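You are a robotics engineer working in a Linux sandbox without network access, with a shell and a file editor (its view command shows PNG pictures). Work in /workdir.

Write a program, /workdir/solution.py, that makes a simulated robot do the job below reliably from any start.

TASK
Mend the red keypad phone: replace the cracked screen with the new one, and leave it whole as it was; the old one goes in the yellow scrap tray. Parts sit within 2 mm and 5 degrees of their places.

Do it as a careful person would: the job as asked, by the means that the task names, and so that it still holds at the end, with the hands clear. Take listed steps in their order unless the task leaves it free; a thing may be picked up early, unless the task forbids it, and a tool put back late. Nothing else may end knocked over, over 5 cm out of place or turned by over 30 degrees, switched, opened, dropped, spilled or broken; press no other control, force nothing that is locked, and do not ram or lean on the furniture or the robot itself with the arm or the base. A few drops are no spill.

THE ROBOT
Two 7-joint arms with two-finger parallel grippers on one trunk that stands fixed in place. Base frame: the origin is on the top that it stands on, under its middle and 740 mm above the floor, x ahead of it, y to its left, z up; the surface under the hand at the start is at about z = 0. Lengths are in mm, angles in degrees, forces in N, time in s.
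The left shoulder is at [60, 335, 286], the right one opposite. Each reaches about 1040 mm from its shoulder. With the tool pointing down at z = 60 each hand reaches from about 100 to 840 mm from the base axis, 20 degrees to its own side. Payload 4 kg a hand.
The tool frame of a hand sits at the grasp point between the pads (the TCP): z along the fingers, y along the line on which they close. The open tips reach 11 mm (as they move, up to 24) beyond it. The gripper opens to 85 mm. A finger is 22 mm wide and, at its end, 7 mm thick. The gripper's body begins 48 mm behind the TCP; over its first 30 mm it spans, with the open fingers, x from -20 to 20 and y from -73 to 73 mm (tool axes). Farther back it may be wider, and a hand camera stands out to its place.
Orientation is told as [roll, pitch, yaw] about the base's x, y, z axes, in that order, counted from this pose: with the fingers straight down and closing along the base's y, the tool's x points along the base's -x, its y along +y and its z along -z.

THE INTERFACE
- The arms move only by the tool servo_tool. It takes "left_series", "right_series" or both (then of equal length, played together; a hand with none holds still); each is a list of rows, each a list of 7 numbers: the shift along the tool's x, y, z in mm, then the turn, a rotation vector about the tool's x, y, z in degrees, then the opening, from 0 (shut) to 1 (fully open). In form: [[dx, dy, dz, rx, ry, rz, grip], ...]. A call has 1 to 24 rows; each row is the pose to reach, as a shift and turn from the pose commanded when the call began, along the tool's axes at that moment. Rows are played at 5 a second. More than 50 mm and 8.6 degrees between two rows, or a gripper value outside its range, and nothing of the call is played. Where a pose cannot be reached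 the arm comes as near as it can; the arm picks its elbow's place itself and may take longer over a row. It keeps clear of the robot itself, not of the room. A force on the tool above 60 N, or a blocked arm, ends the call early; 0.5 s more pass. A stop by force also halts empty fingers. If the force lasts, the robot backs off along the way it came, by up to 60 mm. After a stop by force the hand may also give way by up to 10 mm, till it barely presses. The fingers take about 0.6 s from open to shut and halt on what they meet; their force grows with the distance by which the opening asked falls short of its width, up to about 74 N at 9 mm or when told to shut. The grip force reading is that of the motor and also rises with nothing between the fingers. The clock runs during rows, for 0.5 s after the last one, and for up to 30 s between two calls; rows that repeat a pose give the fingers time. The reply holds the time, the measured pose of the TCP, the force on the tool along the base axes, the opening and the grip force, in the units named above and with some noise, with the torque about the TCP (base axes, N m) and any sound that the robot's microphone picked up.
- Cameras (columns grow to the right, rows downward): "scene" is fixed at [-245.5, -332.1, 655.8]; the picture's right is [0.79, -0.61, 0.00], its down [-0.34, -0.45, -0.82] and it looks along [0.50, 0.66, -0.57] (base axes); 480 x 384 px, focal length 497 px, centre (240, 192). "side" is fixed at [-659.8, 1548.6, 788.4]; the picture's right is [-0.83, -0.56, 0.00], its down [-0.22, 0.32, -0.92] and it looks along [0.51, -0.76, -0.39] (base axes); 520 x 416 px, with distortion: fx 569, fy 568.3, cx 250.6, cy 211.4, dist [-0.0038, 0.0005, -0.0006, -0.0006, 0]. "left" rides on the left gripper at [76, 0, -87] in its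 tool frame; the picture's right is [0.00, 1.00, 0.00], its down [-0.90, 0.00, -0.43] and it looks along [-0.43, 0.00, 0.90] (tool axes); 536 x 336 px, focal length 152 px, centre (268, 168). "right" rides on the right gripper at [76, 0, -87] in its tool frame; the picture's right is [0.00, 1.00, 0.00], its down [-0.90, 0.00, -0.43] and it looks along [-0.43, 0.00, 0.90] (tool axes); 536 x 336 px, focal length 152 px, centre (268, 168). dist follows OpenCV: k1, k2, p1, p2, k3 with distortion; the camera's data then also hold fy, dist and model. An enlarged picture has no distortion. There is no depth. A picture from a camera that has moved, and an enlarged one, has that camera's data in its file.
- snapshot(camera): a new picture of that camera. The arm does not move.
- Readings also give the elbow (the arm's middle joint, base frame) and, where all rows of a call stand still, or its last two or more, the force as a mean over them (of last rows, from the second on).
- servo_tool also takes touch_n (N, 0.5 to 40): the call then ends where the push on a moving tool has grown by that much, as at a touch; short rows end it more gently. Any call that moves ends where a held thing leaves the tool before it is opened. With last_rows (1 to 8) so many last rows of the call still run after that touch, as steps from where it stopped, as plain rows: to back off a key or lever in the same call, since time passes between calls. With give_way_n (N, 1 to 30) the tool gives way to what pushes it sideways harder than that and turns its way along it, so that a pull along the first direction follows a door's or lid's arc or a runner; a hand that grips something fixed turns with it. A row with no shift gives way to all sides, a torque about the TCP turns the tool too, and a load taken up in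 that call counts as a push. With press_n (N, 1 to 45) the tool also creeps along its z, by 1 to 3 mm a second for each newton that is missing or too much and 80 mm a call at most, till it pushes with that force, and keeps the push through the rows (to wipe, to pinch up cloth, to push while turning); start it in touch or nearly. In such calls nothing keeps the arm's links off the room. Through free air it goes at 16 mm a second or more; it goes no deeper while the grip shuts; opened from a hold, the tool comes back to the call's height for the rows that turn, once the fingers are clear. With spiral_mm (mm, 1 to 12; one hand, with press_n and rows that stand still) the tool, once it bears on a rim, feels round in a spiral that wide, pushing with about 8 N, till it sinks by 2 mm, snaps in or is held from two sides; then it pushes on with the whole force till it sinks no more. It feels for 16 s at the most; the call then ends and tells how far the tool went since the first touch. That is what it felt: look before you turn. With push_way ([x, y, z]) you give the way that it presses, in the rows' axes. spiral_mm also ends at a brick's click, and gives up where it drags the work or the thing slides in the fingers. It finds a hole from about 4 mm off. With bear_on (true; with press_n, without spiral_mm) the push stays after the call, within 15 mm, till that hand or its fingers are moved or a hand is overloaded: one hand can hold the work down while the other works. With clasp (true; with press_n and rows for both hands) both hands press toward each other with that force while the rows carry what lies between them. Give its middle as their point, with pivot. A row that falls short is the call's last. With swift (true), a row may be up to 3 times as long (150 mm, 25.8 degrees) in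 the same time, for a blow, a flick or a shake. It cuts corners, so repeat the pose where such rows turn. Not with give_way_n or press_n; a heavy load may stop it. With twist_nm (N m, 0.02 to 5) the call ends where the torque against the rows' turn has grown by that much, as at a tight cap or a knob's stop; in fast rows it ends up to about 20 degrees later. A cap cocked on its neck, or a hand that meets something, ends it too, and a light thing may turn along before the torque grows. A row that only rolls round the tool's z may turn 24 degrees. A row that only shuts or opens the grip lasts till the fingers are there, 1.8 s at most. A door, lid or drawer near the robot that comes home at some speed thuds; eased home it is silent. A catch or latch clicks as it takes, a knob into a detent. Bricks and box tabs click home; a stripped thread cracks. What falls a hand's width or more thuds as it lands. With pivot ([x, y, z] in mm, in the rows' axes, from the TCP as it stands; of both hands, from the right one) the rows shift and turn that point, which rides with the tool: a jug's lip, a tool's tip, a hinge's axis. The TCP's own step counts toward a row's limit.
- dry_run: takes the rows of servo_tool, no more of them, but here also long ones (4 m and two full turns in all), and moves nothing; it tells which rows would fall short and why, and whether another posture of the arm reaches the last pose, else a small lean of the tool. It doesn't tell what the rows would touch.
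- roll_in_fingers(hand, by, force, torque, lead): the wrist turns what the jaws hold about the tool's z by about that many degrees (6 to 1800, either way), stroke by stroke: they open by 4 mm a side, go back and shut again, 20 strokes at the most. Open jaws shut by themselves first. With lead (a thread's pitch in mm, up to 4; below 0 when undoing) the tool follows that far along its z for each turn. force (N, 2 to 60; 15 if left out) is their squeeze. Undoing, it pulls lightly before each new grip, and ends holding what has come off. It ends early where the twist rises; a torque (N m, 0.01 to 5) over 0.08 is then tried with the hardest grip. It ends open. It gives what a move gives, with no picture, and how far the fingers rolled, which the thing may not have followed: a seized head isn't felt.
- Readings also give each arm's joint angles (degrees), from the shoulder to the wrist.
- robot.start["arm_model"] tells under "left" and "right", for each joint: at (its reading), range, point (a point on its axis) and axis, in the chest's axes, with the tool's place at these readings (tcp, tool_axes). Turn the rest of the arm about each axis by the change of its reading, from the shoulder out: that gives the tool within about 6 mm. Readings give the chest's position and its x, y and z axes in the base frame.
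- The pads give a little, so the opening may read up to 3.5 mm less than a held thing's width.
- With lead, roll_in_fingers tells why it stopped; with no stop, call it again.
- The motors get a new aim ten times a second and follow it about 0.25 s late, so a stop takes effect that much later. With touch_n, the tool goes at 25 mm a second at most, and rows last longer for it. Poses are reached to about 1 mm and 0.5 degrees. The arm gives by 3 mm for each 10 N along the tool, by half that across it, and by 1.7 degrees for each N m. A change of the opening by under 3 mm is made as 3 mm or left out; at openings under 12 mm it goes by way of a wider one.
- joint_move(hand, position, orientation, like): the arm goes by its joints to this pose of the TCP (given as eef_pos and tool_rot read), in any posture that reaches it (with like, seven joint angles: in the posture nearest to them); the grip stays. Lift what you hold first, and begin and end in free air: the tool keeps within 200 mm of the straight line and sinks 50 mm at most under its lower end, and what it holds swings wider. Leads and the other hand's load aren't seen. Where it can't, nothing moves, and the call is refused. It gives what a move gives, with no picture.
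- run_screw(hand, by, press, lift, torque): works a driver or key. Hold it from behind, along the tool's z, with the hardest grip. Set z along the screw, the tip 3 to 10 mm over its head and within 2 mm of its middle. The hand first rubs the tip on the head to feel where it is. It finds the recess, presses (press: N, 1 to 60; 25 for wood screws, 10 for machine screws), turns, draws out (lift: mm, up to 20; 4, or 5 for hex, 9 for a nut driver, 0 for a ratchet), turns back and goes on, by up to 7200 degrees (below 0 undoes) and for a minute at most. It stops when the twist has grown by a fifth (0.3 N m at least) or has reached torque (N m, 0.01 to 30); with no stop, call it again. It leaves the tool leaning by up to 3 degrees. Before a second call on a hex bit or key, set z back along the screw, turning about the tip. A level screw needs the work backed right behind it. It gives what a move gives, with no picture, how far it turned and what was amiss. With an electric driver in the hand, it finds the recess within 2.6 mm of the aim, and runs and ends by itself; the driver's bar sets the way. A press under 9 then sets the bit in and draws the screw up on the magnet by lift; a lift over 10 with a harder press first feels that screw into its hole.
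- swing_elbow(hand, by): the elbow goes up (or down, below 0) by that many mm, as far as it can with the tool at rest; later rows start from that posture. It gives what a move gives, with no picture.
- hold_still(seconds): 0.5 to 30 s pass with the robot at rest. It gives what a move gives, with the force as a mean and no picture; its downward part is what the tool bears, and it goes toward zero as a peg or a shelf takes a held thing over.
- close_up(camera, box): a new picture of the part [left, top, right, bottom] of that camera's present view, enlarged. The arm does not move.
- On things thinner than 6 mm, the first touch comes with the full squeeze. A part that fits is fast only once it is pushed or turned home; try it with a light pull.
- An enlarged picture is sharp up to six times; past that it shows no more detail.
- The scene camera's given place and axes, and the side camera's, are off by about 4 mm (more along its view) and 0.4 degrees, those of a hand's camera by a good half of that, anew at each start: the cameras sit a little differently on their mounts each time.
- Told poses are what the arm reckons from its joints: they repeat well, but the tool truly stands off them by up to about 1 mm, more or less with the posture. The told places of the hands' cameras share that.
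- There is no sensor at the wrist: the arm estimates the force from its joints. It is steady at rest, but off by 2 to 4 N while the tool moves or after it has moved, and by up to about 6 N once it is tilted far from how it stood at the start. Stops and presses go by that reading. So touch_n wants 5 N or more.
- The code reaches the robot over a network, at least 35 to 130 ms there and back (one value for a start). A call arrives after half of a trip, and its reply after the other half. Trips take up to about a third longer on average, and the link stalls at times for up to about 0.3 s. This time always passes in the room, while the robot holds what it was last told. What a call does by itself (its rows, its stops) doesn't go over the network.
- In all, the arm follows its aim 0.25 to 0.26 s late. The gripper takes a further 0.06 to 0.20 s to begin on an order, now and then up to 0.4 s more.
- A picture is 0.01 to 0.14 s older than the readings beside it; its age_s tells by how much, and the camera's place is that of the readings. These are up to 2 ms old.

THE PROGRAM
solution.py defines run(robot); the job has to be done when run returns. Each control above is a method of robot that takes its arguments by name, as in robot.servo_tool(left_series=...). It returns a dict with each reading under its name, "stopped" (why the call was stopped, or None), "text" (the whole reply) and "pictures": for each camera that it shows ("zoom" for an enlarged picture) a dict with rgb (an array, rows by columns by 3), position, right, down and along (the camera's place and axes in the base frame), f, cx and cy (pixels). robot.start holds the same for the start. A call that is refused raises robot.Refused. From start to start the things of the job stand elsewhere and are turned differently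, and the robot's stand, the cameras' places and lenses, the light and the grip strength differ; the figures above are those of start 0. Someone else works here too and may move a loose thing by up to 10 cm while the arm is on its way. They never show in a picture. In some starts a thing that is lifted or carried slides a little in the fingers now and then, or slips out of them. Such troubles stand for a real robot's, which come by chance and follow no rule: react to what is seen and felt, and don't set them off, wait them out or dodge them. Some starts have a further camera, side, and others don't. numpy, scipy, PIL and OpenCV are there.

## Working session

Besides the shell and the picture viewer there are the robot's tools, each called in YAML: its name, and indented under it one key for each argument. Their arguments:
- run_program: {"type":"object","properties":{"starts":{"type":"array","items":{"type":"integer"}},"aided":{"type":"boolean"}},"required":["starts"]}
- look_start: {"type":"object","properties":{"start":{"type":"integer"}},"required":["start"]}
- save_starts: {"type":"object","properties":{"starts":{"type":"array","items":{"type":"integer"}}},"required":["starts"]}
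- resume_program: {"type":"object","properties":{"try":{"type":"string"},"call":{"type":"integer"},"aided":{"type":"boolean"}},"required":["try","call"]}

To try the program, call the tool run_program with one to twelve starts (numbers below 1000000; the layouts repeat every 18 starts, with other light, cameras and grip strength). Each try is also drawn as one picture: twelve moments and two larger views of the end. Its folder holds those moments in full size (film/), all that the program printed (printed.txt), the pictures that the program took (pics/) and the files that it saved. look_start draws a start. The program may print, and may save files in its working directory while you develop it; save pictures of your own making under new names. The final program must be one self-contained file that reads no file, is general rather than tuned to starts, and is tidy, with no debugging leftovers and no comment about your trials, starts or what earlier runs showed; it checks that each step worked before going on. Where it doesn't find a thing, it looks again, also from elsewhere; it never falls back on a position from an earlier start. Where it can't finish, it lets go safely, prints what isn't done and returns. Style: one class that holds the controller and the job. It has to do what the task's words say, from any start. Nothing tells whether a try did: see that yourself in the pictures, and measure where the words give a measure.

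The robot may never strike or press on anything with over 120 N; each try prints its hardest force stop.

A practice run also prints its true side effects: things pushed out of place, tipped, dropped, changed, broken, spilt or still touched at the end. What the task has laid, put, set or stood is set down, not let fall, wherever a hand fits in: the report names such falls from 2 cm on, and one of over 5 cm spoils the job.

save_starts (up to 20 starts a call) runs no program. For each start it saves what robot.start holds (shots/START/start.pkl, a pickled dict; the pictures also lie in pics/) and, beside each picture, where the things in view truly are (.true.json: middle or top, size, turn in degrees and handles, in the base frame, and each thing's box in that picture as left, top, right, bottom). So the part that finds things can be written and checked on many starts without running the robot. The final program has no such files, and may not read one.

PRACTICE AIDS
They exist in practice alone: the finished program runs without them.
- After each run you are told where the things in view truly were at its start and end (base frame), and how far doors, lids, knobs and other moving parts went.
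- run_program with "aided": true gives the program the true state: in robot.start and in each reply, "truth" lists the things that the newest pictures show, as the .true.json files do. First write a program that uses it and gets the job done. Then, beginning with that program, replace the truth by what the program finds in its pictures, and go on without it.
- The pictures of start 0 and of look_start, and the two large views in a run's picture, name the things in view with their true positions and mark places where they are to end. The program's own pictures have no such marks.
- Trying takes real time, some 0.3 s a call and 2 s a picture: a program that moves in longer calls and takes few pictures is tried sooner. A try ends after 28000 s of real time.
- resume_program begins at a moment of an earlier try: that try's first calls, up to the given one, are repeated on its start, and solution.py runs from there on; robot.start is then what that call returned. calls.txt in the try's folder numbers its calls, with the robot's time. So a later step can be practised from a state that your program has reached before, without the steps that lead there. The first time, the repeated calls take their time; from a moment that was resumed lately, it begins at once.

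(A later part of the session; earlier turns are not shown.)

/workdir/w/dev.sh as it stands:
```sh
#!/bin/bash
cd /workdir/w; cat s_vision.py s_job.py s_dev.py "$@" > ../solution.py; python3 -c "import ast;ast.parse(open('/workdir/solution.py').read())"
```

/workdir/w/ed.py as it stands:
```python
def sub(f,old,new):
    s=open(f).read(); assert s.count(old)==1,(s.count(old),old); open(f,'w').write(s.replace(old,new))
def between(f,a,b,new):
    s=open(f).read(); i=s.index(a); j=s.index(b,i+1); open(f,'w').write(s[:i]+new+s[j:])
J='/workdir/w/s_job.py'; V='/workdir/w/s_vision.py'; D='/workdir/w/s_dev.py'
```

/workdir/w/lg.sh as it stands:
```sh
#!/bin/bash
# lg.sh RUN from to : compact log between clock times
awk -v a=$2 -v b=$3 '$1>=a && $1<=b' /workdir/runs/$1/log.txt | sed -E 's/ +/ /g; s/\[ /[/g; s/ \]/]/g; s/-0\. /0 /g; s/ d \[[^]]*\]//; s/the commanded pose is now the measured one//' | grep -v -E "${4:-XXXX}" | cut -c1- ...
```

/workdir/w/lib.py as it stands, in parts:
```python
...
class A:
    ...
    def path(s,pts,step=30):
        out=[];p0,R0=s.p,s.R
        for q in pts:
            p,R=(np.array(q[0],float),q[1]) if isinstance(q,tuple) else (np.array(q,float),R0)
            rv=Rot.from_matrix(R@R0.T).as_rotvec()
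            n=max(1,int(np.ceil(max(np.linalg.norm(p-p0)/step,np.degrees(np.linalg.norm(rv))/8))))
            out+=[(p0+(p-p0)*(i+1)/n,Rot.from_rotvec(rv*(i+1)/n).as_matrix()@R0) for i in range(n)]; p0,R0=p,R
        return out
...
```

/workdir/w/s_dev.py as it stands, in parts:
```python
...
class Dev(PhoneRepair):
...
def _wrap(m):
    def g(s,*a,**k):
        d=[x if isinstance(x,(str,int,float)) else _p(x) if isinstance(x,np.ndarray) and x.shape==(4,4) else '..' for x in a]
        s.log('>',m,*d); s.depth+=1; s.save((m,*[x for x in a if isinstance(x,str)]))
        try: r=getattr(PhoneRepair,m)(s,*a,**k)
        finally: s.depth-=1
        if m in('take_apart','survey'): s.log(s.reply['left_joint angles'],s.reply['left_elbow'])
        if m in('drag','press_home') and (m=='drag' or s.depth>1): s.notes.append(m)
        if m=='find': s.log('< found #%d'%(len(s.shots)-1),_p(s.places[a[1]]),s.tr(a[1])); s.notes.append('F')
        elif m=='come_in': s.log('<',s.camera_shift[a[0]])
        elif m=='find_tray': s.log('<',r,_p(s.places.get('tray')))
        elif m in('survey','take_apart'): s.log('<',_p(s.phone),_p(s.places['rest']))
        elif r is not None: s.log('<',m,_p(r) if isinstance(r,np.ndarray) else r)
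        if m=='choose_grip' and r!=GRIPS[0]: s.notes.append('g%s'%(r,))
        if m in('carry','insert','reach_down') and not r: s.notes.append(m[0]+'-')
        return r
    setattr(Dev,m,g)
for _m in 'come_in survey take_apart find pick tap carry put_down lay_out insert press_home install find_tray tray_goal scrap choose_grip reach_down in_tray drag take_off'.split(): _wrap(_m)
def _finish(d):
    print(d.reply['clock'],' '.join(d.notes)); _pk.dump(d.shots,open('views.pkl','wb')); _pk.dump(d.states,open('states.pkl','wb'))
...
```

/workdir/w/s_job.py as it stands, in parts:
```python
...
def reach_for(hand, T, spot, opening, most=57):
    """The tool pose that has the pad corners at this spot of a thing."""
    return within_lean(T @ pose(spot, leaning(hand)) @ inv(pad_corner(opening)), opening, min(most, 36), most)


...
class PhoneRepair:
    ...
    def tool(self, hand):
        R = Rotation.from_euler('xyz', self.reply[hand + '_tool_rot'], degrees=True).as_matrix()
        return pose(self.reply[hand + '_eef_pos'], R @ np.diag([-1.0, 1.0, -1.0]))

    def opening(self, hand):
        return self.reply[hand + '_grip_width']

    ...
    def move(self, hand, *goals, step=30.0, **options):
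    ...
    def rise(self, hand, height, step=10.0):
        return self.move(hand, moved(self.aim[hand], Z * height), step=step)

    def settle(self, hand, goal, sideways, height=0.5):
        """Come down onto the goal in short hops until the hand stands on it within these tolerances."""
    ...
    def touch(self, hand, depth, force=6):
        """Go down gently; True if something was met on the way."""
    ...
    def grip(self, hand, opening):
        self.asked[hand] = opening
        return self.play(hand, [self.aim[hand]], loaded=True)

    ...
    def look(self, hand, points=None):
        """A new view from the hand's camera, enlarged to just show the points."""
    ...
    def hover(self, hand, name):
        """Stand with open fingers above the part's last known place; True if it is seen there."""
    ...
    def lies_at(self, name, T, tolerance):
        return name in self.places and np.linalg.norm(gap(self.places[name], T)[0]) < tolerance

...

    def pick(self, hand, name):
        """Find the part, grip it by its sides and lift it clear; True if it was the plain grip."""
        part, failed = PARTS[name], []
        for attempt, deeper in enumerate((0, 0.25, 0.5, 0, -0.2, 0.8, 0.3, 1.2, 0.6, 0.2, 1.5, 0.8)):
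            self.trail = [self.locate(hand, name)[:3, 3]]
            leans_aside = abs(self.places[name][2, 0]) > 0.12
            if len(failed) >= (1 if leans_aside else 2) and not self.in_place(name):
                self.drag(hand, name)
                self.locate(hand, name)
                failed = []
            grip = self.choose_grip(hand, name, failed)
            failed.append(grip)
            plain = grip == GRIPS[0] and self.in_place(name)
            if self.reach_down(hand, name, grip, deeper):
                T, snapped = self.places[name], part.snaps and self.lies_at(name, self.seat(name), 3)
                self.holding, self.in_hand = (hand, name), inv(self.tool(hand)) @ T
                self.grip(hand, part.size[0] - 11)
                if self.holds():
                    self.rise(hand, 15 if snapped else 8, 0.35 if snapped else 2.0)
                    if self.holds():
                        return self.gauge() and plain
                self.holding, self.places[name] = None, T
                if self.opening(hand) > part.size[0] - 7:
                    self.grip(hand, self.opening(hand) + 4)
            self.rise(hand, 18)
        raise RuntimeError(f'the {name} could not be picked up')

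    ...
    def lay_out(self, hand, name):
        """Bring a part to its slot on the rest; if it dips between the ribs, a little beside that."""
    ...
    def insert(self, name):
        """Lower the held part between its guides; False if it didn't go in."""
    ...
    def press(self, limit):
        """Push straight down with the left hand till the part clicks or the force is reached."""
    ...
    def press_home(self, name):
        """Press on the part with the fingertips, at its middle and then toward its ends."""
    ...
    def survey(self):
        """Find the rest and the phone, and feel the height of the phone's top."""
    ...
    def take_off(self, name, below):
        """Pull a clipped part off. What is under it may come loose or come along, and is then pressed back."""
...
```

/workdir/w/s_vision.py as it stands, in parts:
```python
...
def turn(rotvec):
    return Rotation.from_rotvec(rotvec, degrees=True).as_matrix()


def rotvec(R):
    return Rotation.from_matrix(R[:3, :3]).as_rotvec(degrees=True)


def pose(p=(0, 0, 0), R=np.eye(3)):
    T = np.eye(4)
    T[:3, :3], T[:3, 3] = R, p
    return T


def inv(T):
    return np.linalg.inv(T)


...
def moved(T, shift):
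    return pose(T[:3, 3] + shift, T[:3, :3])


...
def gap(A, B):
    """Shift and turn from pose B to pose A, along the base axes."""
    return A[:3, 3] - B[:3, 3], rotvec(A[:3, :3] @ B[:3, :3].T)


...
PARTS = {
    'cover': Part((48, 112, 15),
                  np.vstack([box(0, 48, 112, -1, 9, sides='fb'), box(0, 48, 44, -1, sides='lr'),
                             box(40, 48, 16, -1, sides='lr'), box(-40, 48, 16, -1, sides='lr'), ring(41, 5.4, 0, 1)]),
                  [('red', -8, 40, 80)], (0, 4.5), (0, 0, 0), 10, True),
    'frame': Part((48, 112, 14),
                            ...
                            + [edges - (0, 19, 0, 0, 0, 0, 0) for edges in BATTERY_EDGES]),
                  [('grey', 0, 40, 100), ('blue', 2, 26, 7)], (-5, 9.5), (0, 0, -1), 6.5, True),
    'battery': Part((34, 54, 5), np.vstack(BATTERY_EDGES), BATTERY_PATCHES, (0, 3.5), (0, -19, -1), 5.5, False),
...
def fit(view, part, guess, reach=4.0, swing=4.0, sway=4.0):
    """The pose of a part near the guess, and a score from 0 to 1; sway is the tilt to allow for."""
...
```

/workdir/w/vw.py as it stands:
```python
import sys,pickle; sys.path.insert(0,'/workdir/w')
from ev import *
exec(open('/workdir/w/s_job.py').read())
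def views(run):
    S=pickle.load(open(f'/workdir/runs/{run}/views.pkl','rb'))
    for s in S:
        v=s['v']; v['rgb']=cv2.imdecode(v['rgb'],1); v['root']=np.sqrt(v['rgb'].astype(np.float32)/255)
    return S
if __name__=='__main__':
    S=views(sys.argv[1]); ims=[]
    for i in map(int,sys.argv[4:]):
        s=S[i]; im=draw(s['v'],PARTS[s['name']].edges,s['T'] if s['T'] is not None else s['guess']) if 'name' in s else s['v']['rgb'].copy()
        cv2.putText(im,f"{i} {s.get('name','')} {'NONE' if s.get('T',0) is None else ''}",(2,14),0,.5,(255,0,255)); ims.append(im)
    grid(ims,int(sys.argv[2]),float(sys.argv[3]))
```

```bash
cd /workdir; cat > w/x_t.py <<'E'

def trial(d,cases,top):
    seat=d.seat('frame')
    for y,depth,axis in cases:
        goal=reach_for('left',seat,(0,y,-depth),48); d.asked['left']=57; axis=np.array(axis,float)
        d.move('left',moved(goal,Z*(depth+3)))
        d.settle('left',moved(goal,Z*3),0.3,0.3); d.touch('left',3); g=d.tool('left'); d.grip('left',37); d.sounds=[]
        W=lambda:np.r_[d.reply['left_ft_force'],np.array(d.reply['left_wrist_torque'])*1000+np.cross(gap(d.tool('left'),moved(seat,-Z*14))[0],d.reply['left_ft_force'])]
        F=[W()]; piv=seat@pose((0,0,-14)); a=d.aim['left']
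        for f in np.arange(0.5,9,0.25):
            ok=d.move('left',piv@pose(R=turn(axis*f))@inv(piv)@a,loaded=True)
            if d.sounds or not ok: break
            F.append(W())
        s1=d.sounds; d.sounds=[]; d.move('left',moved(g,Z*3),step=3); d.look('left'); fp=[t['centre'][2] for t in d.truth if 'faceplate' in t['name']]
        d.touch('left',6); d.press(42); s2=d.sounds; d.sounds=[]
        d.grip('left',57); d.rise('left',depth+4)
        for k in range(2):
            if len(s1)>len(s2): d.press_home(top); s2=s2+d.sounds; d.sounds=[]
        print(top,y,depth,axis.astype(int),'f',f,np.round(F[-1]-F[0]).astype(int),len(s1),fp,len(s2),*[n[:6] for n in d.notes]); d.notes=[]
def run(robot):
    d=Dev(robot); d.survey(); d.lay_out('left','cover'); d.hover('left','frame')
    trial(d,[(-5,13,Y),(-5,13,-Y),(-5,13,Y),(-5,13,-Y)],'frame')
    d.lay_out('left','frame'); d.hover('left','board')
    trial(d,[(-5,17,Y),(-5,17,-Y),(34,13,Y),(34,13,-Y)],'board')
E
w/dev.sh x_t.py
```

```text
(no output)
```

run_program:
  starts: [0,5,14]
  aided: true

```text
start 0: the program ran to its end; ended at 423 s after 439 calls; force stops 0; side effects: none; picture: runs/043_start0/film.png
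truly, at the start (base frame, mm): new screen middle [214.0, 168.0, 13.0], turned -98.0 degrees; inner frame middle [175.0, 340.0, 24.0], turned -90.0 degrees; red battery cover middle [175.0, 340.0, 24.0], turned -90.0 degrees; yellow scrap tray top [80.0, 155.0, 4.0], turned -90.0 degrees; keypad phone leaflet middle [441.0, 221.0, 133.0], turned -83.0 degrees; screen rest middle [209.0, 169.0, 6.0], turned -98.0 degrees; ribbed rest middle [155.0, 540.0, 6.0], turned -90.0 degrees; yellow scrap tray middle [80.0, 155.0, 13.0], turned -90.0 degrees
truly, at the end (base frame, mm): new screen middle [214.0, 168.0, 13.0], turned -98.0 degrees; red faceplate middle [175.0, 340.0, 19.0], turned -90.0 degrees; keypad board middle [175.0, 340.0, 23.0], turned -90.0 degrees; inner frame middle [118.0, 551.0, 18.0], turned -90.0 degrees; red battery cover middle [52.0, 555.0, 19.0], turned -90.0 degrees; yellow scrap tray top [80.0, 155.0, 4.0], turned -90.0 degrees; screen rest middle [209.0, 169.0, 6.0], turned -98.0 degrees; ribbed rest middle [155.0, 540.0, 6.0], turned -90.0 degrees; yellow scrap tray middle [80.0, 155.0, 13.0], turned -90.0 degrees; keypad phone leaflet middle [441.0, 221.0, 133.0], turned -83.0 degrees
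frame -5 13 [0 1 0] f 6.0 [   -6    -2     0    95 -1863     8] 1 [] 1 p28
frame -5 13 [ 0 -1  0] f 6.5 [   8    1    2  230 1872 -183] 1 [] 1 p30
frame -5 13 [0 1 0] f 6.5 [   -6    -2    -1   110 -1809   154] 1 [] 1 p32
frame -5 13 [ 0 -1  0] f 7.0 [  11    0    0 -122 2064  125] 1 [] 1 p29
board -5 17 [0 1 0] f 5.5 [   -4    -1    -2  -274 -1363   233] 1 [19.0] 1 p40
board -5 17 [ 0 -1  0] f 6.5 [   7    3    1  -56 1567 -109] 1 [19.0] 1 p39- p12
board 34 13 [0 1 0] f 3.25 [   0   -1   -2 -187 -166   69] 1 [19.0] 1 p45- p13
board 34 13 [ 0 -1  0] f 5.25 [  1  -1   1 -75 417   7] 1 [19.0] 1 p35- p12

start 5: the program ran to its end; ended at 415 s after 422 calls; force stops 0; side effects: none; picture: runs/043_start5/film.png
truly, at the start (base frame, mm): new screen middle [267.0, 202.0, 13.0], turned -111.0 degrees; inner frame middle [175.0, 340.0, 24.0], turned -90.0 degrees; red battery cover middle [175.0, 340.0, 24.0], turned -90.0 degrees; yellow scrap tray top [80.0, 155.0, 4.0], turned -90.0 degrees; keypad phone leaflet middle [461.0, 362.0, 133.0], turned -100.0 degrees; screen rest middle [262.0, 204.0, 6.0], turned -111.0 degrees; ribbed rest middle [155.0, 540.0, 6.0], turned -90.0 degrees; yellow scrap tray middle [80.0, 155.0, 13.0], turned -90.0 degrees
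truly, at the end (base frame, mm): new screen middle [267.0, 202.0, 13.0], turned -111.0 degrees; keypad battery middle [118.0, 532.0, 23.0], turned -90.0 degrees; red faceplate middle [175.0, 340.0, 19.0], turned -90.0 degrees; keypad board middle [175.0, 340.0, 23.0], turned -90.0 degrees; inner frame middle [118.0, 552.0, 18.0], turned -90.0 degrees; red battery cover middle [52.0, 557.0, 19.0], turned -90.0 degrees; yellow scrap tray top [80.0, 155.0, 4.0], turned -90.0 degrees; screen rest middle [262.0, 204.0, 6.0], turned -111.0 degrees; ribbed rest middle [155.0, 540.0, 6.0], turned -90.0 degrees; yellow scrap tray middle [80.0, 155.0, 13.0], turned -90.0 degrees; keypad phone leaflet middle [461.0, 362.0, 133.0], turned -100.0 degrees
frame -5 13 [0 1 0] f 6.0 [   -8    -2    -1   128 -1502    -4] 1 [] 1 p27
frame -5 13 [ 0 -1  0] f 5.75 [   8    0    0  249 1339  -13] 1 [] 1 p27
frame -5 13 [0 1 0] f 6.5 [   -7    -2     0   106 -1576    40] 1 [] 1 p29
frame -5 13 [ 0 -1  0] f 6.25 [   8    0   -1  -83 1456  -82] 1 [] 1 p28
board -5 17 [0 1 0] f 7.0 [   -7    -1    -1   -95 -1238   263] 1 [19.0] 1 p46-
board -5 17 [ 0 -1  0] f 8.5 [   8   -1    2  318  965 -109] 1 [19.0] 1 p46-
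board 34 13 [0 1 0] f 2.75 [  -4   -1   -1  -24 -535  346] 1 [19.0] 1 p46- p17
board 34 13 [ 0 -1  0] f 5.5 [   1    0    0   33  441 -269] 1 [19.0] 1 p30- p18

start 14: the program ran to its end; ended at 419 s after 463 calls; force stops 0; side effects: none; picture: runs/043_start14/film.png
truly, at the start (base frame, mm): new screen middle [256.0, 141.0, 13.0], turned -83.0 degrees; red faceplate middle [175.0, 340.0, 19.0], turned -90.0 degrees; inner frame middle [175.0, 340.0, 24.0], turned -90.0 degrees; red battery cover middle [175.0, 340.0, 24.0], turned -90.0 degrees; yellow scrap tray top [80.0, 155.0, 4.0], turned -90.0 degrees; keypad phone leaflet middle [448.0, 399.0, 133.0], turned -82.0 degrees; screen rest middle [251.0, 140.0, 6.0], turned -83.0 degrees; ribbed rest middle [155.0, 540.0, 6.0], turned -90.0 degrees
truly, at the end (base frame, mm): new screen middle [256.0, 141.0, 13.0], turned -83.0 degrees; red faceplate middle [175.0, 340.0, 19.0], turned -90.0 degrees; keypad board middle [175.0, 340.0, 24.0], turned -90.0 degrees; inner frame middle [118.0, 553.0, 18.0], turned -90.0 degrees; red battery cover middle [53.0, 557.0, 19.0], turned -90.0 degrees; yellow scrap tray top [80.0, 155.0, 4.0], turned -90.0 degrees; ribbed rest middle [155.0, 540.0, 6.0], turned -90.0 degrees; yellow scrap tray middle [80.0, 155.0, 13.0], turned -90.0 degrees; screen rest middle [251.0, 140.0, 6.0], turned -83.0 degrees; keypad phone leaflet middle [448.0, 399.0, 133.0], turned -82.0 degrees
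frame -5 13 [0 1 0] f 6.25 [   -6     0    -1    68 -1732    37] 1 [19.0] 1 p28
frame -5 13 [ 0 -1  0] f 8.0 [   8    0    0  289 2015  -67] 1 [19.0] 1 p33
frame -5 13 [0 1 0] f 6.5 [   -7     0    -1   -33 -1799    50] 1 [19.0] 1 p28
frame -5 13 [ 0 -1  0] f 7.25 [  11   -1   -2  131 1984 -183] 1 [19.0] 1 p30
board -5 17 [0 1 0] f 8.75 [  -2    0    8 -404 -486 -150] 0 [22.0] 1 p21
board -5 17 [ 0 -1  0] f 4.0 [   5    3    3  -71 1414  -57] 1 [19.0] 1 p42- p20
board 34 13 [0 1 0] f 5.0 [  -6    0    0   78 -660  333] 1 [19.0] 1 p43- p19
board 34 13 [ 0 -1  0] f 8.75 [   1    2    5   52  413 -353] 0 [19.0] 1 p42-
```

```bash
cd /workdir; python3 - <<'E'
s=open('/workdir/w/x_t.py').read()
s=s[:s.index('def run(robot)')]+'''def run(robot):
    d=Dev(robot); d.survey(); d.take_off('cover','frame'); d.take_off('frame','board'); d.lay_out('left','board'); d.hover('left','plate'); print(d.notes); d.notes=[]
    trial(d,[(44,12,Y),(44,12,-Y),(42,12.5,Y),(42,12.5,-Y)],'plate'); _finish(d)
'''
s=s.replace("print(top,","print(w,top,").replace("d.sounds=[]\n        W=","d.sounds=[]; w=d.opening('left')\n        W=").replace("np.arange(0.5,9,0.25)","np.arange(0.5,12,0.33)")
open('/workdir/w/x_t.py','w').write(s)
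E
w/dev.sh x_t.py
```

```text
(no output)
```

run_program:
  starts: [0,5,14]
  aided: true

```text
start 0: the program ran to its end; ended at 264 s after 240 calls; force stops 0; side effects: none; picture: runs/044_start0/film.png
truly, at the start (base frame, mm): new screen middle [214.0, 168.0, 13.0], turned -98.0 degrees; inner frame middle [175.0, 340.0, 24.0], turned -90.0 degrees; red battery cover middle [175.0, 340.0, 24.0], turned -90.0 degrees; yellow scrap tray top [80.0, 155.0, 4.0], turned -90.0 degrees; keypad phone leaflet middle [441.0, 221.0, 133.0], turned -83.0 degrees; screen rest middle [209.0, 169.0, 6.0], turned -98.0 degrees; ribbed rest middle [155.0, 540.0, 6.0], turned -90.0 degrees; yellow scrap tray middle [80.0, 155.0, 13.0], turned -90.0 degrees
truly, at the end (base frame, mm): key mat middle [175.0, 315.0, 19.0], turned -90.0 degrees; new screen middle [214.0, 168.0, 13.0], turned -98.0 degrees; backing plate middle [175.0, 366.0, 21.0], turned -90.0 degrees; red faceplate middle [175.0, 340.0, 19.0], turned -90.0 degrees; keypad board middle [252.0, 556.0, 12.0], turned -90.0 degrees; inner frame middle [118.0, 552.0, 18.0], turned -90.0 degrees; red battery cover middle [52.0, 555.0, 19.0], turned -90.0 degrees; cracked screen middle [175.0, 366.0, 18.0], turned -90.0 degrees; yellow scrap tray top [80.0, 155.0, 4.0], turned -90.0 degrees; ribbed rest middle [155.0, 540.0, 6.0], turned -90.0 degrees; screen rest middle [209.0, 169.0, 6.0], turned -98.0 degrees; yellow scrap tray middle [80.0, 155.0, 13.0], turned -90.0 degrees; keypad phone leaflet middle [441.0, 221.0, 133.0], turned -83.0 degrees
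['p31']
41.1 plate 44 12 [0 1 0] f 7.760000000000002 [   0    0    2  -86 -245  179] 0 [19.0] 0 !the h p13-
41.1 plate 44 12 [ 0 -1  0] f 7.760000000000002 [   3   -2    0  110  417 -286] 0 [19.0] 0 !the h p15-
41.1 plate 42 12.5 [0 1 0] f 6.770000000000001 [  -4    1    0   46 -544  475] 0 [19.0] 0 !the h p13-
41.1 plate 42 12.5 [ 0 -1  0] f 6.770000000000001 [   2   -1    3  270  570 -442] 0 [19.0] 0 !the h p22-
264.2

start 5: the program ran to its end; ended at 265 s after 234 calls; force stops 0; side effects: none; picture: runs/044_start5/film.png
truly, at the start (base frame, mm): new screen middle [267.0, 202.0, 13.0], turned -111.0 degrees; inner frame middle [175.0, 340.0, 24.0], turned -90.0 degrees; red battery cover middle [175.0, 340.0, 24.0], turned -90.0 degrees; yellow scrap tray top [80.0, 155.0, 4.0], turned -90.0 degrees; keypad phone leaflet middle [461.0, 362.0, 133.0], turned -100.0 degrees; screen rest middle [262.0, 204.0, 6.0], turned -111.0 degrees; ribbed rest middle [155.0, 540.0, 6.0], turned -90.0 degrees; yellow scrap tray middle [80.0, 155.0, 13.0], turned -90.0 degrees
truly, at the end (base frame, mm): key mat middle [175.0, 315.0, 19.0], turned -90.0 degrees; new screen middle [267.0, 202.0, 13.0], turned -111.0 degrees; backing plate middle [175.0, 366.0, 21.0], turned -90.0 degrees; keypad battery middle [118.0, 533.0, 23.0], turned -90.0 degrees; red faceplate middle [175.0, 340.0, 19.0], turned -90.0 degrees; keypad board middle [253.0, 556.0, 12.0], turned -90.0 degrees; inner frame middle [118.0, 552.0, 18.0], turned -90.0 degrees; red battery cover middle [52.0, 556.0, 19.0], turned -90.0 degrees; cracked screen middle [175.0, 366.0, 18.0], turned -90.0 degrees; yellow scrap tray top [80.0, 155.0, 4.0], turned -90.0 degrees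; ribbed rest middle [155.0, 540.0, 6.0], turned -90.0 degrees; screen rest middle [262.0, 204.0, 6.0], turned -111.0 degrees; yellow scrap tray middle [80.0, 155.0, 13.0], turned -90.0 degrees; keypad phone leaflet middle [461.0, 362.0, 133.0], turned -100.0 degrees
[]
41.2 plate 44 12 [0 1 0] f 8.090000000000002 [   2    2    3  192 -330 -131] 0 [19.0] 0 !the h p20-
41.2 plate 44 12 [ 0 -1  0] f 8.750000000000002 [ -6   2   4  57 227  -2] 0 [19.0] 0 !the h p19-
41.2 plate 42 12.5 [0 1 0] f 7.4300000000000015 [   7   -2    3  172  -35 -683] 0 [19.0] 0 !the h p16-
41.2 plate 42 12.5 [ 0 -1  0] f 7.100000000000001 [   1    1   -1 -417  407 -213] 0 [19.0] 0 !the h p19-
264.6

start 14: the program ran to its end; ended at 352 s after 318 calls; force stops 0; side effects: none; picture: runs/044_start14/film.png
truly, at the start (base frame, mm): new screen middle [256.0, 141.0, 13.0], turned -83.0 degrees; red faceplate middle [175.0, 340.0, 19.0], turned -90.0 degrees; inner frame middle [175.0, 340.0, 24.0], turned -90.0 degrees; red battery cover middle [175.0, 340.0, 24.0], turned -90.0 degrees; yellow scrap tray top [80.0, 155.0, 4.0], turned -90.0 degrees; keypad phone leaflet middle [448.0, 399.0, 133.0], turned -82.0 degrees; screen rest middle [251.0, 140.0, 6.0], turned -83.0 degrees; ribbed rest middle [155.0, 540.0, 6.0], turned -90.0 degrees
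truly, at the end (base frame, mm): key mat middle [175.0, 315.0, 19.0], turned -90.0 degrees; new screen middle [256.0, 141.0, 13.0], turned -83.0 degrees; backing plate middle [175.0, 366.0, 21.0], turned -90.0 degrees; red faceplate middle [175.0, 340.0, 19.0], turned -90.0 degrees; keypad board middle [253.0, 557.0, 12.0], turned -90.0 degrees; inner frame middle [119.0, 554.0, 18.0], turned -90.0 degrees; red battery cover middle [52.0, 556.0, 19.0], turned -90.0 degrees; cracked screen middle [175.0, 366.0, 18.0], turned -90.0 degrees; yellow scrap tray top [80.0, 155.0, 4.0], turned -90.0 degrees; ribbed rest middle [155.0, 540.0, 6.0], turned -90.0 degrees; yellow scrap tray middle [80.0, 155.0, 13.0], turned -90.0 degrees; screen rest middle [251.0, 140.0, 6.0], turned -83.0 degrees; keypad phone leaflet middle [448.0, 399.0, 133.0], turned -82.0 degrees
['p26', 'press_home', 'p27']
41.1 plate 44 12 [0 1 0] f 8.420000000000002 [  -1    0    4  -47 -244    2] 0 [19.0] 0 !the h p14-
41.1 plate 44 12 [ 0 -1  0] f 8.750000000000002 [  -2    2    1  146  413 -202] 0 [19.0] 0 !the h !the h p44-
41.1 plate 42 12.5 [0 1 0] f 7.100000000000001 [   4   -2    2  334 -229 -232] 0 [19.0] 0 !the h p13-
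41.1 plate 42 12.5 [ 0 -1  0] f 7.4300000000000015 [  -1    1    0 -272  354  149] 0 [19.0] 0 !the h p13-
352.2
```

```bash
cd /workdir; cat > w/p1.py <<'E'
import sys; sys.path.insert(0,'/workdir/w')
from ed import *
sub(J,"    def pick(self, hand, name):",'''    def rock(self, hand, name):
        """Tilt the gripped part to one side, under a light pull, till its clips let go."""
        start, heard = self.aim[hand], self.sounds.count('pop')
        foot = self.places[name] @ pose(-Z * PARTS[name].size[2])
        for angle in range(10):
            tilted = foot @ pose(3 * Z, turn(Y * angle)) @ inv(foot) @ start
            if not self.move(hand, tilted, step=0.6, loaded=True) or self.sounds.count('pop') > heard:
                break
        self.move(hand, moved(start, Z * 4), step=1, loaded=True)

    def lift(self, hand, name):
        """Raise the gripped part clear. The frame is clipped about as firmly as the phone is to the jig."""
        start = self.aim[hand]
        if not (PARTS[name].snaps and self.lies_at(name, self.seat(name), 3)):
            return self.rise(hand, 8, 2)
        if name == 'frame':
            self.rock(hand, name)
        return self.move(hand, moved(start, Z * 15), step=0.6)

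    def pick(self, hand, name):''')
sub(J,"                T, snapped = self.places[name], part.snaps and self.lies_at(name, self.seat(name), 3)\n","                T = self.places[name]\n")
sub(J,"                    self.rise(hand, 15 if snapped else 8, 0.35 if snapped else 2.0)\n","                    self.lift(hand, name)\n")
sub(V,"(-5, 9.5)","(-5, 12)")
sub(D,"drag take_off'","drag take_off rock'")
sub(D,"        if m=='find':","        if m=='rock': s.notes.append('R%.0f'%(s.reply['clock']-t0)+''.join(x[0] for x in s.sounds))\n        if m=='find':")
sub(D,"s.depth+=1; s.save","s.depth+=1; t0=s.reply['clock']; s.save")
E
python3 w/p1.py; w/dev.sh
```

```text
(no output)
```

run_program:
  starts: [0,14,2,5,6,7,9,13]
  aided: true

```text
start 0: the program ran to its end; ended at 425 s after 333 calls; force stops 0; side effects: none; picture: runs/045_start0/film.png
truly, at the start (base frame, mm): new screen middle [214.0, 168.0, 13.0], turned -98.0 degrees; inner frame middle [175.0, 340.0, 24.0], turned -90.0 degrees; red battery cover middle [175.0, 340.0, 24.0], turned -90.0 degrees; yellow scrap tray top [80.0, 155.0, 4.0], turned -90.0 degrees; keypad phone leaflet middle [441.0, 221.0, 133.0], turned -83.0 degrees; screen rest middle [209.0, 169.0, 6.0], turned -98.0 degrees; ribbed rest middle [155.0, 540.0, 6.0], turned -90.0 degrees; yellow scrap tray middle [80.0, 155.0, 13.0], turned -90.0 degrees
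truly, at the end (base frame, mm): new screen middle [175.0, 366.0, 18.0], turned -90.0 degrees; inner frame middle [175.0, 340.0, 24.0], turned -90.0 degrees; red battery cover middle [175.0, 340.0, 24.0], turned -90.0 degrees; cracked screen middle [77.0, 156.0, 6.0], turned -55.0 degrees; yellow scrap tray top [80.0, 155.0, 4.0], turned -90.0 degrees; screen rest middle [209.0, 169.0, 6.0], turned -98.0 degrees; ribbed rest middle [155.0, 540.0, 6.0], turned -90.0 degrees; keypad phone leaflet middle [441.0, 221.0, 133.0], turned -83.0 degrees; yellow scrap tray middle [80.0, 155.0, 13.0], turned -90.0 degrees
Done: the phone is whole with its new screen, and the cracked one is in the scrap tray.
425.3 R5p !the held thing left th F p13 p33- p35 p11

start 14: the program ran to its end; ended at 509 s after 421 calls; force stops 0; side effects: none; picture: runs/045_start14/film.png
truly, at the start (base frame, mm): new screen middle [256.0, 141.0, 13.0], turned -83.0 degrees; red faceplate middle [175.0, 340.0, 19.0], turned -90.0 degrees; inner frame middle [175.0, 340.0, 24.0], turned -90.0 degrees; red battery cover middle [175.0, 340.0, 24.0], turned -90.0 degrees; yellow scrap tray top [80.0, 155.0, 4.0], turned -90.0 degrees; keypad phone leaflet middle [448.0, 399.0, 133.0], turned -82.0 degrees; screen rest middle [251.0, 140.0, 6.0], turned -83.0 degrees; ribbed rest middle [155.0, 540.0, 6.0], turned -90.0 degrees
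truly, at the end (base frame, mm): new screen middle [175.0, 366.0, 18.0], turned -90.0 degrees; red faceplate middle [175.0, 340.0, 19.0], turned -90.0 degrees; inner frame middle [175.0, 340.0, 24.0], turned -90.0 degrees; red battery cover middle [175.0, 340.0, 24.0], turned -90.0 degrees; cracked screen middle [76.0, 159.0, 6.0], turned -55.0 degrees; yellow scrap tray top [80.0, 155.0, 4.0], turned -90.0 degrees; screen rest middle [251.0, 140.0, 6.0], turned -83.0 degrees; ribbed rest middle [154.0, 539.0, 6.0], turned -90.0 degrees; yellow scrap tray middle [80.0, 155.0, 13.0], turned -90.0 degrees; keypad phone leaflet middle [448.0, 399.0, 133.0], turned -82.0 degrees
Done: the phone is whole with its new screen, and the cracked one is in the scrap tray.
509.3 R5p F i- p16 p35- p35 !the held thing left th F c- p16

start 2: the program ran to its end; ended at 397 s after 318 calls; force stops 0; side effects: none; picture: runs/045_start2/film.png
truly, at the start (base frame, mm): new screen middle [213.0, 168.0, 13.0], turned -90.0 degrees; inner frame middle [175.0, 340.0, 24.0], turned -90.0 degrees; red battery cover middle [175.0, 340.0, 24.0], turned -90.0 degrees; yellow scrap tray top [80.0, 155.0, 4.0], turned -90.0 degrees; keypad phone leaflet middle [472.0, 265.0, 133.0], turned -95.0 degrees; screen rest middle [208.0, 168.0, 6.0], turned -90.0 degrees; ribbed rest middle [155.0, 540.0, 6.0], turned -90.0 degrees; yellow scrap tray middle [80.0, 155.0, 13.0], turned -90.0 degrees
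truly, at the end (base frame, mm): new screen middle [175.0, 366.0, 18.0], turned -90.0 degrees; inner frame middle [175.0, 340.0, 24.0], turned -90.0 degrees; red battery cover middle [175.0, 340.0, 24.0], turned -90.0 degrees; cracked screen middle [76.0, 158.0, 6.0], turned -55.0 degrees; yellow scrap tray top [80.0, 155.0, 4.0], turned -90.0 degrees; screen rest middle [208.0, 168.0, 6.0], turned -90.0 degrees; ribbed rest middle [155.0, 540.0, 6.0], turned -90.0 degrees; yellow scrap tray middle [80.0, 155.0, 13.0], turned -90.0 degrees; keypad phone leaflet middle [472.0, 265.0, 133.0], turned -95.0 degrees
Done: the phone is whole with its new screen, and the cracked one is in the scrap tray.
397.5 R4p F p19 p35- p42 p14

start 5: the program ran to its end; ended at 379 s after 284 calls; force stops 0; side effects: none; picture: runs/045_start5/film.png
truly, at the start (base frame, mm): new screen middle [267.0, 202.0, 13.0], turned -111.0 degrees; inner frame middle [175.0, 340.0, 24.0], turned -90.0 degrees; red battery cover middle [175.0, 340.0, 24.0], turned -90.0 degrees; yellow scrap tray top [80.0, 155.0, 4.0], turned -90.0 degrees; keypad phone leaflet middle [461.0, 362.0, 133.0], turned -100.0 degrees; screen rest middle [262.0, 204.0, 6.0], turned -111.0 degrees; ribbed rest middle [155.0, 540.0, 6.0], turned -90.0 degrees; yellow scrap tray middle [80.0, 155.0, 13.0], turned -90.0 degrees
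truly, at the end (base frame, mm): new screen middle [175.0, 366.0, 18.0], turned -90.0 degrees; inner frame middle [175.0, 340.0, 24.0], turned -90.0 degrees; red battery cover middle [175.0, 340.0, 24.0], turned -90.0 degrees; cracked screen middle [77.0, 159.0, 6.0], turned -55.0 degrees; yellow scrap tray top [80.0, 155.0, 4.0], turned -90.0 degrees; ribbed rest middle [155.0, 539.0, 6.0], turned -90.0 degrees; screen rest middle [262.0, 204.0, 6.0], turned -111.0 degrees; yellow scrap tray middle [80.0, 155.0, 13.0], turned -90.0 degrees; keypad phone leaflet middle [461.0, 362.0, 133.0], turned -100.0 degrees
Done: the phone is whole with its new screen, and the cracked one is in the scrap tray.
378.8 R5p F p16 p33 p24

start 6: the program ran to its end; ended at 427 s after 341 calls; force stops 0; side effects: none; picture: runs/045_start6/film.png
truly, at the start (base frame, mm): new screen middle [254.0, 165.0, 13.0], turned -61.0 degrees; red faceplate middle [175.0, 340.0, 19.0], turned -90.0 degrees; inner frame middle [175.0, 340.0, 24.0], turned -90.0 degrees; red battery cover middle [175.0, 340.0, 24.0], turned -90.0 degrees; yellow scrap tray top [80.0, 155.0, 4.0], turned -90.0 degrees; keypad phone leaflet middle [492.0, 263.0, 133.0], turned -90.0 degrees; screen rest middle [249.0, 163.0, 6.0], turned -61.0 degrees; ribbed rest middle [155.0, 540.0, 6.0], turned -90.0 degrees; yellow scrap tray middle [80.0, 155.0, 13.0], turned -90.0 degrees
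truly, at the end (base frame, mm): new screen middle [175.0, 366.0, 18.0], turned -90.0 degrees; inner frame middle [175.0, 340.0, 24.0], turned -90.0 degrees; red battery cover middle [175.0, 340.0, 24.0], turned -90.0 degrees; cracked screen middle [77.0, 157.0, 6.0], turned -55.0 degrees; yellow scrap tray top [80.0, 155.0, 4.0], turned -90.0 degrees; screen rest middle [249.0, 163.0, 6.0], turned -61.0 degrees; ribbed rest middle [155.0, 540.0, 6.0], turned -90.0 degrees; yellow scrap tray middle [80.0, 155.0, 13.0], turned -90.0 degrees; keypad phone leaflet middle [492.0, 263.0, 133.0], turned -90.0 degrees
Done: the phone is whole with its new screen, and the cracked one is in the scrap tray.
426.5 R5p F p23 p29 p23

start 7: the program ran to its end; ended at 388 s after 312 calls; force stops 0; side effects: none; picture: runs/045_start7/film.png
truly, at the start (base frame, mm): new screen middle [282.0, 146.0, 13.0], turned -70.0 degrees; red faceplate middle [175.0, 340.0, 19.0], turned -90.0 degrees; inner frame middle [175.0, 340.0, 24.0], turned -90.0 degrees; red battery cover middle [175.0, 340.0, 24.0], turned -90.0 degrees; yellow scrap tray top [80.0, 155.0, 4.0], turned -90.0 degrees; screen rest middle [277.0, 144.0, 6.0], turned -70.0 degrees; keypad phone leaflet middle [467.0, 283.0, 133.0], turned -86.0 degrees; yellow scrap tray middle [80.0, 155.0, 13.0], turned -90.0 degrees; ribbed rest middle [155.0, 540.0, 6.0], turned -90.0 degrees
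truly, at the end (base frame, mm): new screen middle [175.0, 366.0, 18.0], turned -90.0 degrees; red faceplate middle [175.0, 340.0, 19.0], turned -90.0 degrees; inner frame middle [175.0, 340.0, 24.0], turned -90.0 degrees; red battery cover middle [175.0, 340.0, 24.0], turned -90.0 degrees; cracked screen middle [75.0, 158.0, 6.0], turned -54.0 degrees; yellow scrap tray top [80.0, 155.0, 4.0], turned -90.0 degrees; screen rest middle [277.0, 144.0, 6.0], turned -70.0 degrees; ribbed rest middle [155.0, 540.0, 6.0], turned -90.0 degrees; yellow scrap tray middle [80.0, 155.0, 13.0], turned -90.0 degrees; keypad phone leaflet middle [467.0, 283.0, 133.0], turned -86.0 degrees
Done: the phone is whole with its new screen, and the cracked one is in the scrap tray.
388.1 R4p F p24 p28

start 9: the program ran to its end; ended at 397 s after 319 calls; force stops 0; side effects: none; picture: runs/045_start9/film.png
truly, at the start (base frame, mm): new screen middle [238.0, 177.0, 13.0], turned -84.0 degrees; inner frame middle [175.0, 340.0, 24.0], turned -90.0 degrees; red battery cover middle [175.0, 340.0, 24.0], turned -90.0 degrees; yellow scrap tray top [80.0, 155.0, 4.0], turned -90.0 degrees; keypad phone leaflet middle [488.0, 276.0, 133.0], turned -98.0 degrees; screen rest middle [233.0, 176.0, 6.0], turned -84.0 degrees; yellow scrap tray middle [80.0, 155.0, 13.0], turned -90.0 degrees; ribbed rest middle [155.0, 540.0, 6.0], turned -90.0 degrees
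truly, at the end (base frame, mm): new screen middle [175.0, 366.0, 18.0], turned -90.0 degrees; inner frame middle [175.0, 340.0, 24.0], turned -90.0 degrees; red battery cover middle [175.0, 340.0, 24.0], turned -90.0 degrees; cracked screen middle [75.0, 158.0, 6.0], turned -55.0 degrees; yellow scrap tray top [80.0, 155.0, 4.0], turned -90.0 degrees; screen rest middle [233.0, 176.0, 6.0], turned -84.0 degrees; ribbed rest middle [155.0, 539.0, 6.0], turned -90.0 degrees; yellow scrap tray middle [80.0, 155.0, 13.0], turned -90.0 degrees; keypad phone leaflet middle [488.0, 276.0, 133.0], turned -98.0 degrees
Done: the phone is whole with its new screen, and the cracked one is in the scrap tray.
397.4 R4p F p22 p34- p34 p23

start 13: the program ran to its end; ended at 372 s after 293 calls; force stops 0; side effects: none; picture: runs/045_start13/film.png
truly, at the start (base frame, mm): new screen middle [298.0, 236.0, 13.0], turned -61.0 degrees; red faceplate middle [175.0, 340.0, 19.0], turned -90.0 degrees; inner frame middle [175.0, 340.0, 24.0], turned -90.0 degrees; red battery cover middle [175.0, 340.0, 24.0], turned -90.0 degrees; yellow scrap tray top [80.0, 155.0, 4.0], turned -90.0 degrees; keypad phone leaflet middle [495.0, 235.0, 133.0], turned -87.0 degrees; screen rest middle [293.0, 234.0, 6.0], turned -61.0 degrees; ribbed rest middle [155.0, 540.0, 6.0], turned -90.0 degrees; yellow scrap tray middle [80.0, 155.0, 13.0], turned -90.0 degrees
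truly, at the end (base frame, mm): new screen middle [175.0, 366.0, 18.0], turned -90.0 degrees; red faceplate middle [175.0, 340.0, 19.0], turned -90.0 degrees; inner frame middle [175.0, 340.0, 24.0], turned -90.0 degrees; red battery cover middle [175.0, 340.0, 24.0], turned -90.0 degrees; cracked screen middle [75.0, 157.0, 6.0], turned -56.0 degrees; yellow scrap tray top [80.0, 155.0, 4.0], turned -90.0 degrees; ribbed rest middle [154.0, 539.0, 6.0], turned -90.0 degrees; screen rest middle [293.0, 234.0, 6.0], turned -61.0 degrees; yellow scrap tray middle [80.0, 155.0, 13.0], turned -90.0 degrees; keypad phone leaflet middle [495.0, 235.0, 133.0], turned -87.0 degrees
Done: the phone is whole with its new screen, and the cracked one is in the scrap tray.
372.1 R5p F p22 p33 p24
```

```bash
cd /workdir; t=$(grep "held thing left" runs/045_start0/log.txt | head -1 | awk '{print $1}'); w/lg.sh 045_start0 $(python3 -c "print($t-14,$t+16)") 'choose_grip|> reach'; echo; t=$(grep "< insert False" runs/045_start14/log.txt | head -1 | awk '{print $1}'); w/lg.sh 045_start14 $(python3 -c "print($t-25,$t+12)") 'choose_grip|> reach'; echo; t=$(grep "> install cover" runs/045_start7/log.txt | awk '{print $1}'); w/lg.sh 045_start7 $(python3 -c "print($t+12,$t+60)")
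```

```text
 105.8 touch 9.0 True [0.5 0.1 -4.2] [0 0 -0.1]
 106.6 < tap 0.10159200840790561
 116.2 settle [-0.04 0.19 -0.06] [0.3 -0.26 -0.07] 8s
 116.2 < reach_down True
 118.9 !! left stopped in row 2 (left hand): the held thing left the tool;  [] [175.2 375.6 61.5] goal [175.32 376.18 61.34]
 119.7 measure #21 plate [175.17 365.27 21.33] r[0. 0 0.29] free 1.00 dz -0.2 true [175.0, 366.0, 21.0] 0.0 0 w 44.0
 119.7 > tap left [175.17 365.27 21.33] r[0. 0 0.29]
 123.0 touch 9.0 True [0.3 0.3 -4.4] [0. 0. 0.]
 123.8 < tap -0.19835874117362806
 128.6 settle [0.39 0.52 -0.03] [0 -0.06 -0.01] 4s
 128.6 < reach_down True
 131.2 measure #22 plate [175.75 365.05 29.11] r[0.1 0. 0.58] free 0.94 dz 0.2 true [175.0, 365.0, 29.0] 0.0 0 w 34.0
 131.2 < pick True
 131.2 > carry [186.04 586.24 12.53] r[0. 0. 0.]

 331.1 settle [-0.11 -0.22 0.29] [0.02 -0.04 0.19] 6s
 332.6 touch 8.5 True [-0.4 -0.3 -1.8] [-0.27 -0.3 0.19]
 332.6 measure #60 board [176.28 340.82 26.05] r[-0.25 -0.34 0.41] free 0.85 dz -0.3 true [175.0, 340.0, 26.0] 0.0 5 w 38.9
 332.6 off_seat [0.38 4.02] [-0.08 -0.31 4.02] r[-0.25 -0.34 0.2]
 333.7 measure #61 board [176.24 341.4 28.61] r[-0.09 0.09 0.42] free 0.90 dz -1.1 true [175.0, 340.0, 28.0] 0.0 5 w 38.9
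 339.6 settle [-0.1 -0.12 0.06] [-0.28 0 -0.22] 6s
 341.1 touch 8.5 True [0.5 -0.4 -1.8] [-0.28 -0.23 0.12]
 341.1 measure #62 board [176.14 340.73 25.88] r[-0.56 -0.24 0.04] free 0.84 dz -0.6 true [175.0, 340.0, 26.0] 0.0 5 w 38.9
 341.1 off_seat [0.46 3.85] [-0.23 -0.4 3.85] r[-0.56 -0.24 -0.17]
 342.2 measure #63 board [175.03 341.49 28.03] r[0.29 0.26 0.01] free 0.82 dz -0.4 true [174.0, 341.0, 28.0] 0.0 6 w 38.9
 345.8 settle [-0.17 0.08 -0.25] [0.29 0.26 -0.2] 4s
 347.2 touch 8.5 True [-0.2 -0.1 -1.9] [-0.08 -0.22 0.02]
 347.2 measure #64 board [175.87 343.85 25.33] r[0.21 0.05 0.1] free 0.82 dz -0.3 true [175.0, 343.0, 25.0] 0.0 5 w 38.9
 347.2 off_seat [2.76 3.3] [-0.48 2.72 3.3] r[0.21 0.04 -0.11]
 348.3 measure #65 board [175.31 344.56 29.33] r[0.21 0.05 0.02] free 0.93 dz -1.7 true [174.0, 343.0, 30.0] 0.0 5 w 38.9
 352.0 settle [0.14 -0.13 0.43] [-0.08 -0.05 -0.11] 4s
 353.6 touch 8.5 True [-0.5 0. -2.3] [-0.25 -0.51 0.01]
 353.6 measure #66 board [176.28 340.49 25.7] r[-0.34 -0.56 0.21] free 0.87 dz -0.4 true [175.0, 340.0, 26.0] 0.0 5 w 38.9
 353.6 off_seat [0.64 3.66] [-0.08 -0.64 3.66] r[-0.34 -0.56 0.01]
 354.6 < insert False
 354.6 > lay_out left board
 354.6 > carry [253.76 558.5 11.43] r[0. 0. 0.]
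 359.6 < carry True
 359.6 > put_down 10.231083899516598
 362.1 touch 13.1 True [-0.4 0.8 -8.6] [-0.09 -0.08 0.07]
 364.8 measure #67 board [252.76 559.38 11.44] r[0. 0 0.07] free 0.94 dz 1.1 true [252.0, 559.0, 12.0] 0.0 0 w 48.8
 364.8 > pick left board
 365.6 measure #68 board [252.84 559.4 11.43] r[0 0. 0.11] free 0.93 dz 0.3 true [252.0, 559.0, 12.0] 0.0 0 w 48.8

 371.0 < carry True
 371.0 > insert cover
 371.0 measure #64 cover [174.99 340.19 52.] r[0.3 0.06 0.39] free 0.93 dz -0.2 true [176.0, 342.0, 45.0] 1.0 0 w 47.9
 374.6 settle [0.13 -0.18 0.23] [-0.2 0.32 0.1] 4s
 377.2 ~ ['heard: snap']
 377.2 touch 15.0 True [0.1 -0.6 -12.3] [0.1 -0.26 0.01]
 377.2 measure #65 cover [174.85 339.51 31.68] r[-0.11 0.06 -0.26] free 0.97 dz -0.4 true [175.0, 340.0, 25.0] 0.0 0 w 47.9
 377.2 off_seat [0.53 -0.06] [0.49 -0.37 -0.06] r[-0.11 0.06 -0.04]
 377.2 < insert True
 378.1 press True [[1.8, -7.1, -2.7]] [0. -0.1 0.]
 381.1 measure #66 cover [174.72 339.59 31.74] r[0 0 -0.2] free 0.98 dz 0.3 true [175.0, 340.0, 24.0] 0.0 0 w 57.1
 381.1 off_seat [0.37 0.01] [0.36 -0.29 0.01] r[0 0 0.02]
 381.1 > press_home cover
 381.1 > tap left [174.37 339.88 31.73] r[0. 0. -0.22]
 384.4 touch 9.0 True [0.5 -0.1 -4.] [0.1 0 0.]
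 385.1 < tap 0.3001729573929808
```

```bash
cd /workdir; w/lg.sh 045_start14 300 332 'choose_grip|> reach' | grep -E "measure|off_seat|>"; cat > w/t2.py <<'E'
import sys; sys.argv=['x']
exec(open('/workdir/w/vw.py').read().split("if __name__")[0])
np.set_printoptions(precision=2,suppress=True)
S=views('045_start14')
for i in range(55,67):
    s=S[i]
    if s.get('name')!='board': continue
    T,sc=fit(s['v'],PARTS['board'],s['guess']); T2,sc2=fit(s['v'],PARTS['board'],T,1,1,8)
    print(i,T[:3,3],rotvec(T),round(sc,2),T2[:3,3],rotvec(T2),round(sc2,2))
E
python3 w/t2.py;  python3 w/vw.py 045_start14 3 0.8 57 58 60
```

```text
 301.9 measure #52 board [176.57 341.1 23.83] r[-3.12 0.33 -0.06] free 0.81 dz -0.0 true [175.0, 340.0, 24.0] 0.0 0 w 38.9
 301.9 off_seat [0.44 1.8] [0.21 -0.03 1.8] r[-3.12 0.33 -0.27]
 302.9 measure #53 board [176.75 341. 30.37] r[-3.4 -5.45 0.72] free 0.82 dz 0.4 true [175.0, 340.0, 30.0] 0.0 0 w 38.9
 307.0 measure #54 board [176.4 340.41 25.87] r[-0.53 -0.5 0.16] free 0.85 dz -0.5 true [175.0, 340.0, 26.0] 0.0 5 w 38.9
 307.0 off_seat [0.74 3.84] [0.04 -0.72 3.84] r[-0.53 -0.5 -0.05]
 308.1 measure #55 board [174.84 341.46 28.2] r[-0.1 0.29 0.16] free 0.84 dz -0.9 true [174.0, 341.0, 28.0] 0.0 6 w 38.9
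 315.5 measure #56 board [176.27 341.05 25.68] r[-0.15 -0.26 0.28] free 0.82 dz 0.3 true [175.0, 340.0, 26.0] 0.0 5 w 38.9
 315.5 off_seat [0.15 3.65] [-0.09 -0.08 3.65] r[-0.15 -0.26 0.07]
 316.6 measure #57 board [175.59 342.62 28.44] r[0.1 0.25 -0.5] free 0.82 dz -0.2 true [175.0, 341.0, 29.0] -1.0 6 w 38.9
 324.1 measure #58 board [176.34 341.09 25.95] r[-0.07 -0.12 0.28] free 0.84 dz -0.2 true [175.0, 340.0, 26.0] 0.0 5 w 38.9
 324.1 off_seat [0.09 3.92] [-0.02 -0.04 3.92] r[-0.07 -0.12 0.07]
 325.2 measure #59 board [176.36 341.04 28.1] r[0.18 0.39 0.36] free 0.89 dz -1.0 true [175.0, 340.0, 28.0] 0.0 6 w 38.9
55 [174.66 341.49  27.34] [-1.4   1.48 -0.13] 0.84 [174.66 341.49  27.34] [-1.4   1.47 -0.13] 0.84
56 [176.34 341.03  25.98] [-1.94 -1.25  0.61] 0.82 [176.34 341.03  25.98] [-1.94 -1.26  0.61] 0.82
57 [175.41 342.64  28.29] [-2.38  1.92 -0.68] 0.82 [175.41 342.63  28.29] [-2.38  1.9  -0.68] 0.82
58 [176.35 341.05  25.78] [-1.91 -0.2   0.52] 0.84 [176.35 341.05  25.8 ] [-1.91 -0.37  0.53] 0.84
59 [176.2  340.98  27.08] [-0.67  0.73  0.3 ] 0.89 [176.17 340.97  26.33] [-0.03  3.82  0.18] 0.93
60 [176.26 341.23  25.76] [-2.22 -0.79  0.71] 0.84 [176.25 341.23  25.75] [-2.25 -0.79  0.71] 0.84
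61 [176.06 341.28  27.53] [-0.88  0.16  0.39] 0.91 [176.06 341.28  27.53] [-0.88  0.14  0.39] 0.91
62 [176.08 341.1   25.27] [-2.41 -0.3   0.25] 0.84 [176.08 341.1   25.28] [-2.41 -0.33  0.26] 0.84
63 [174.77 342.3   27.64] [-2.31  1.24 -0.41] 0.81 [174.77 342.3   27.63] [-2.31  1.22 -0.41] 0.81
64 [175.86 344.03  25.  ] [-1.88 -0.28  0.45] 0.82 [175.86 344.03  25.01] [-1.88 -0.28  0.45] 0.82
65 [175.23 344.04  27.58] [ 0.86  3.98 -0.06] 0.93 [175.22 344.04  27.55] [ 0.89  3.69 -0.06] 0.94
66 [176.28 340.89  25.25] [-2.1  -0.55  0.48] 0.87 [176.28 340.89  25.25] [-2.1  -0.58  0.48] 0.87
```

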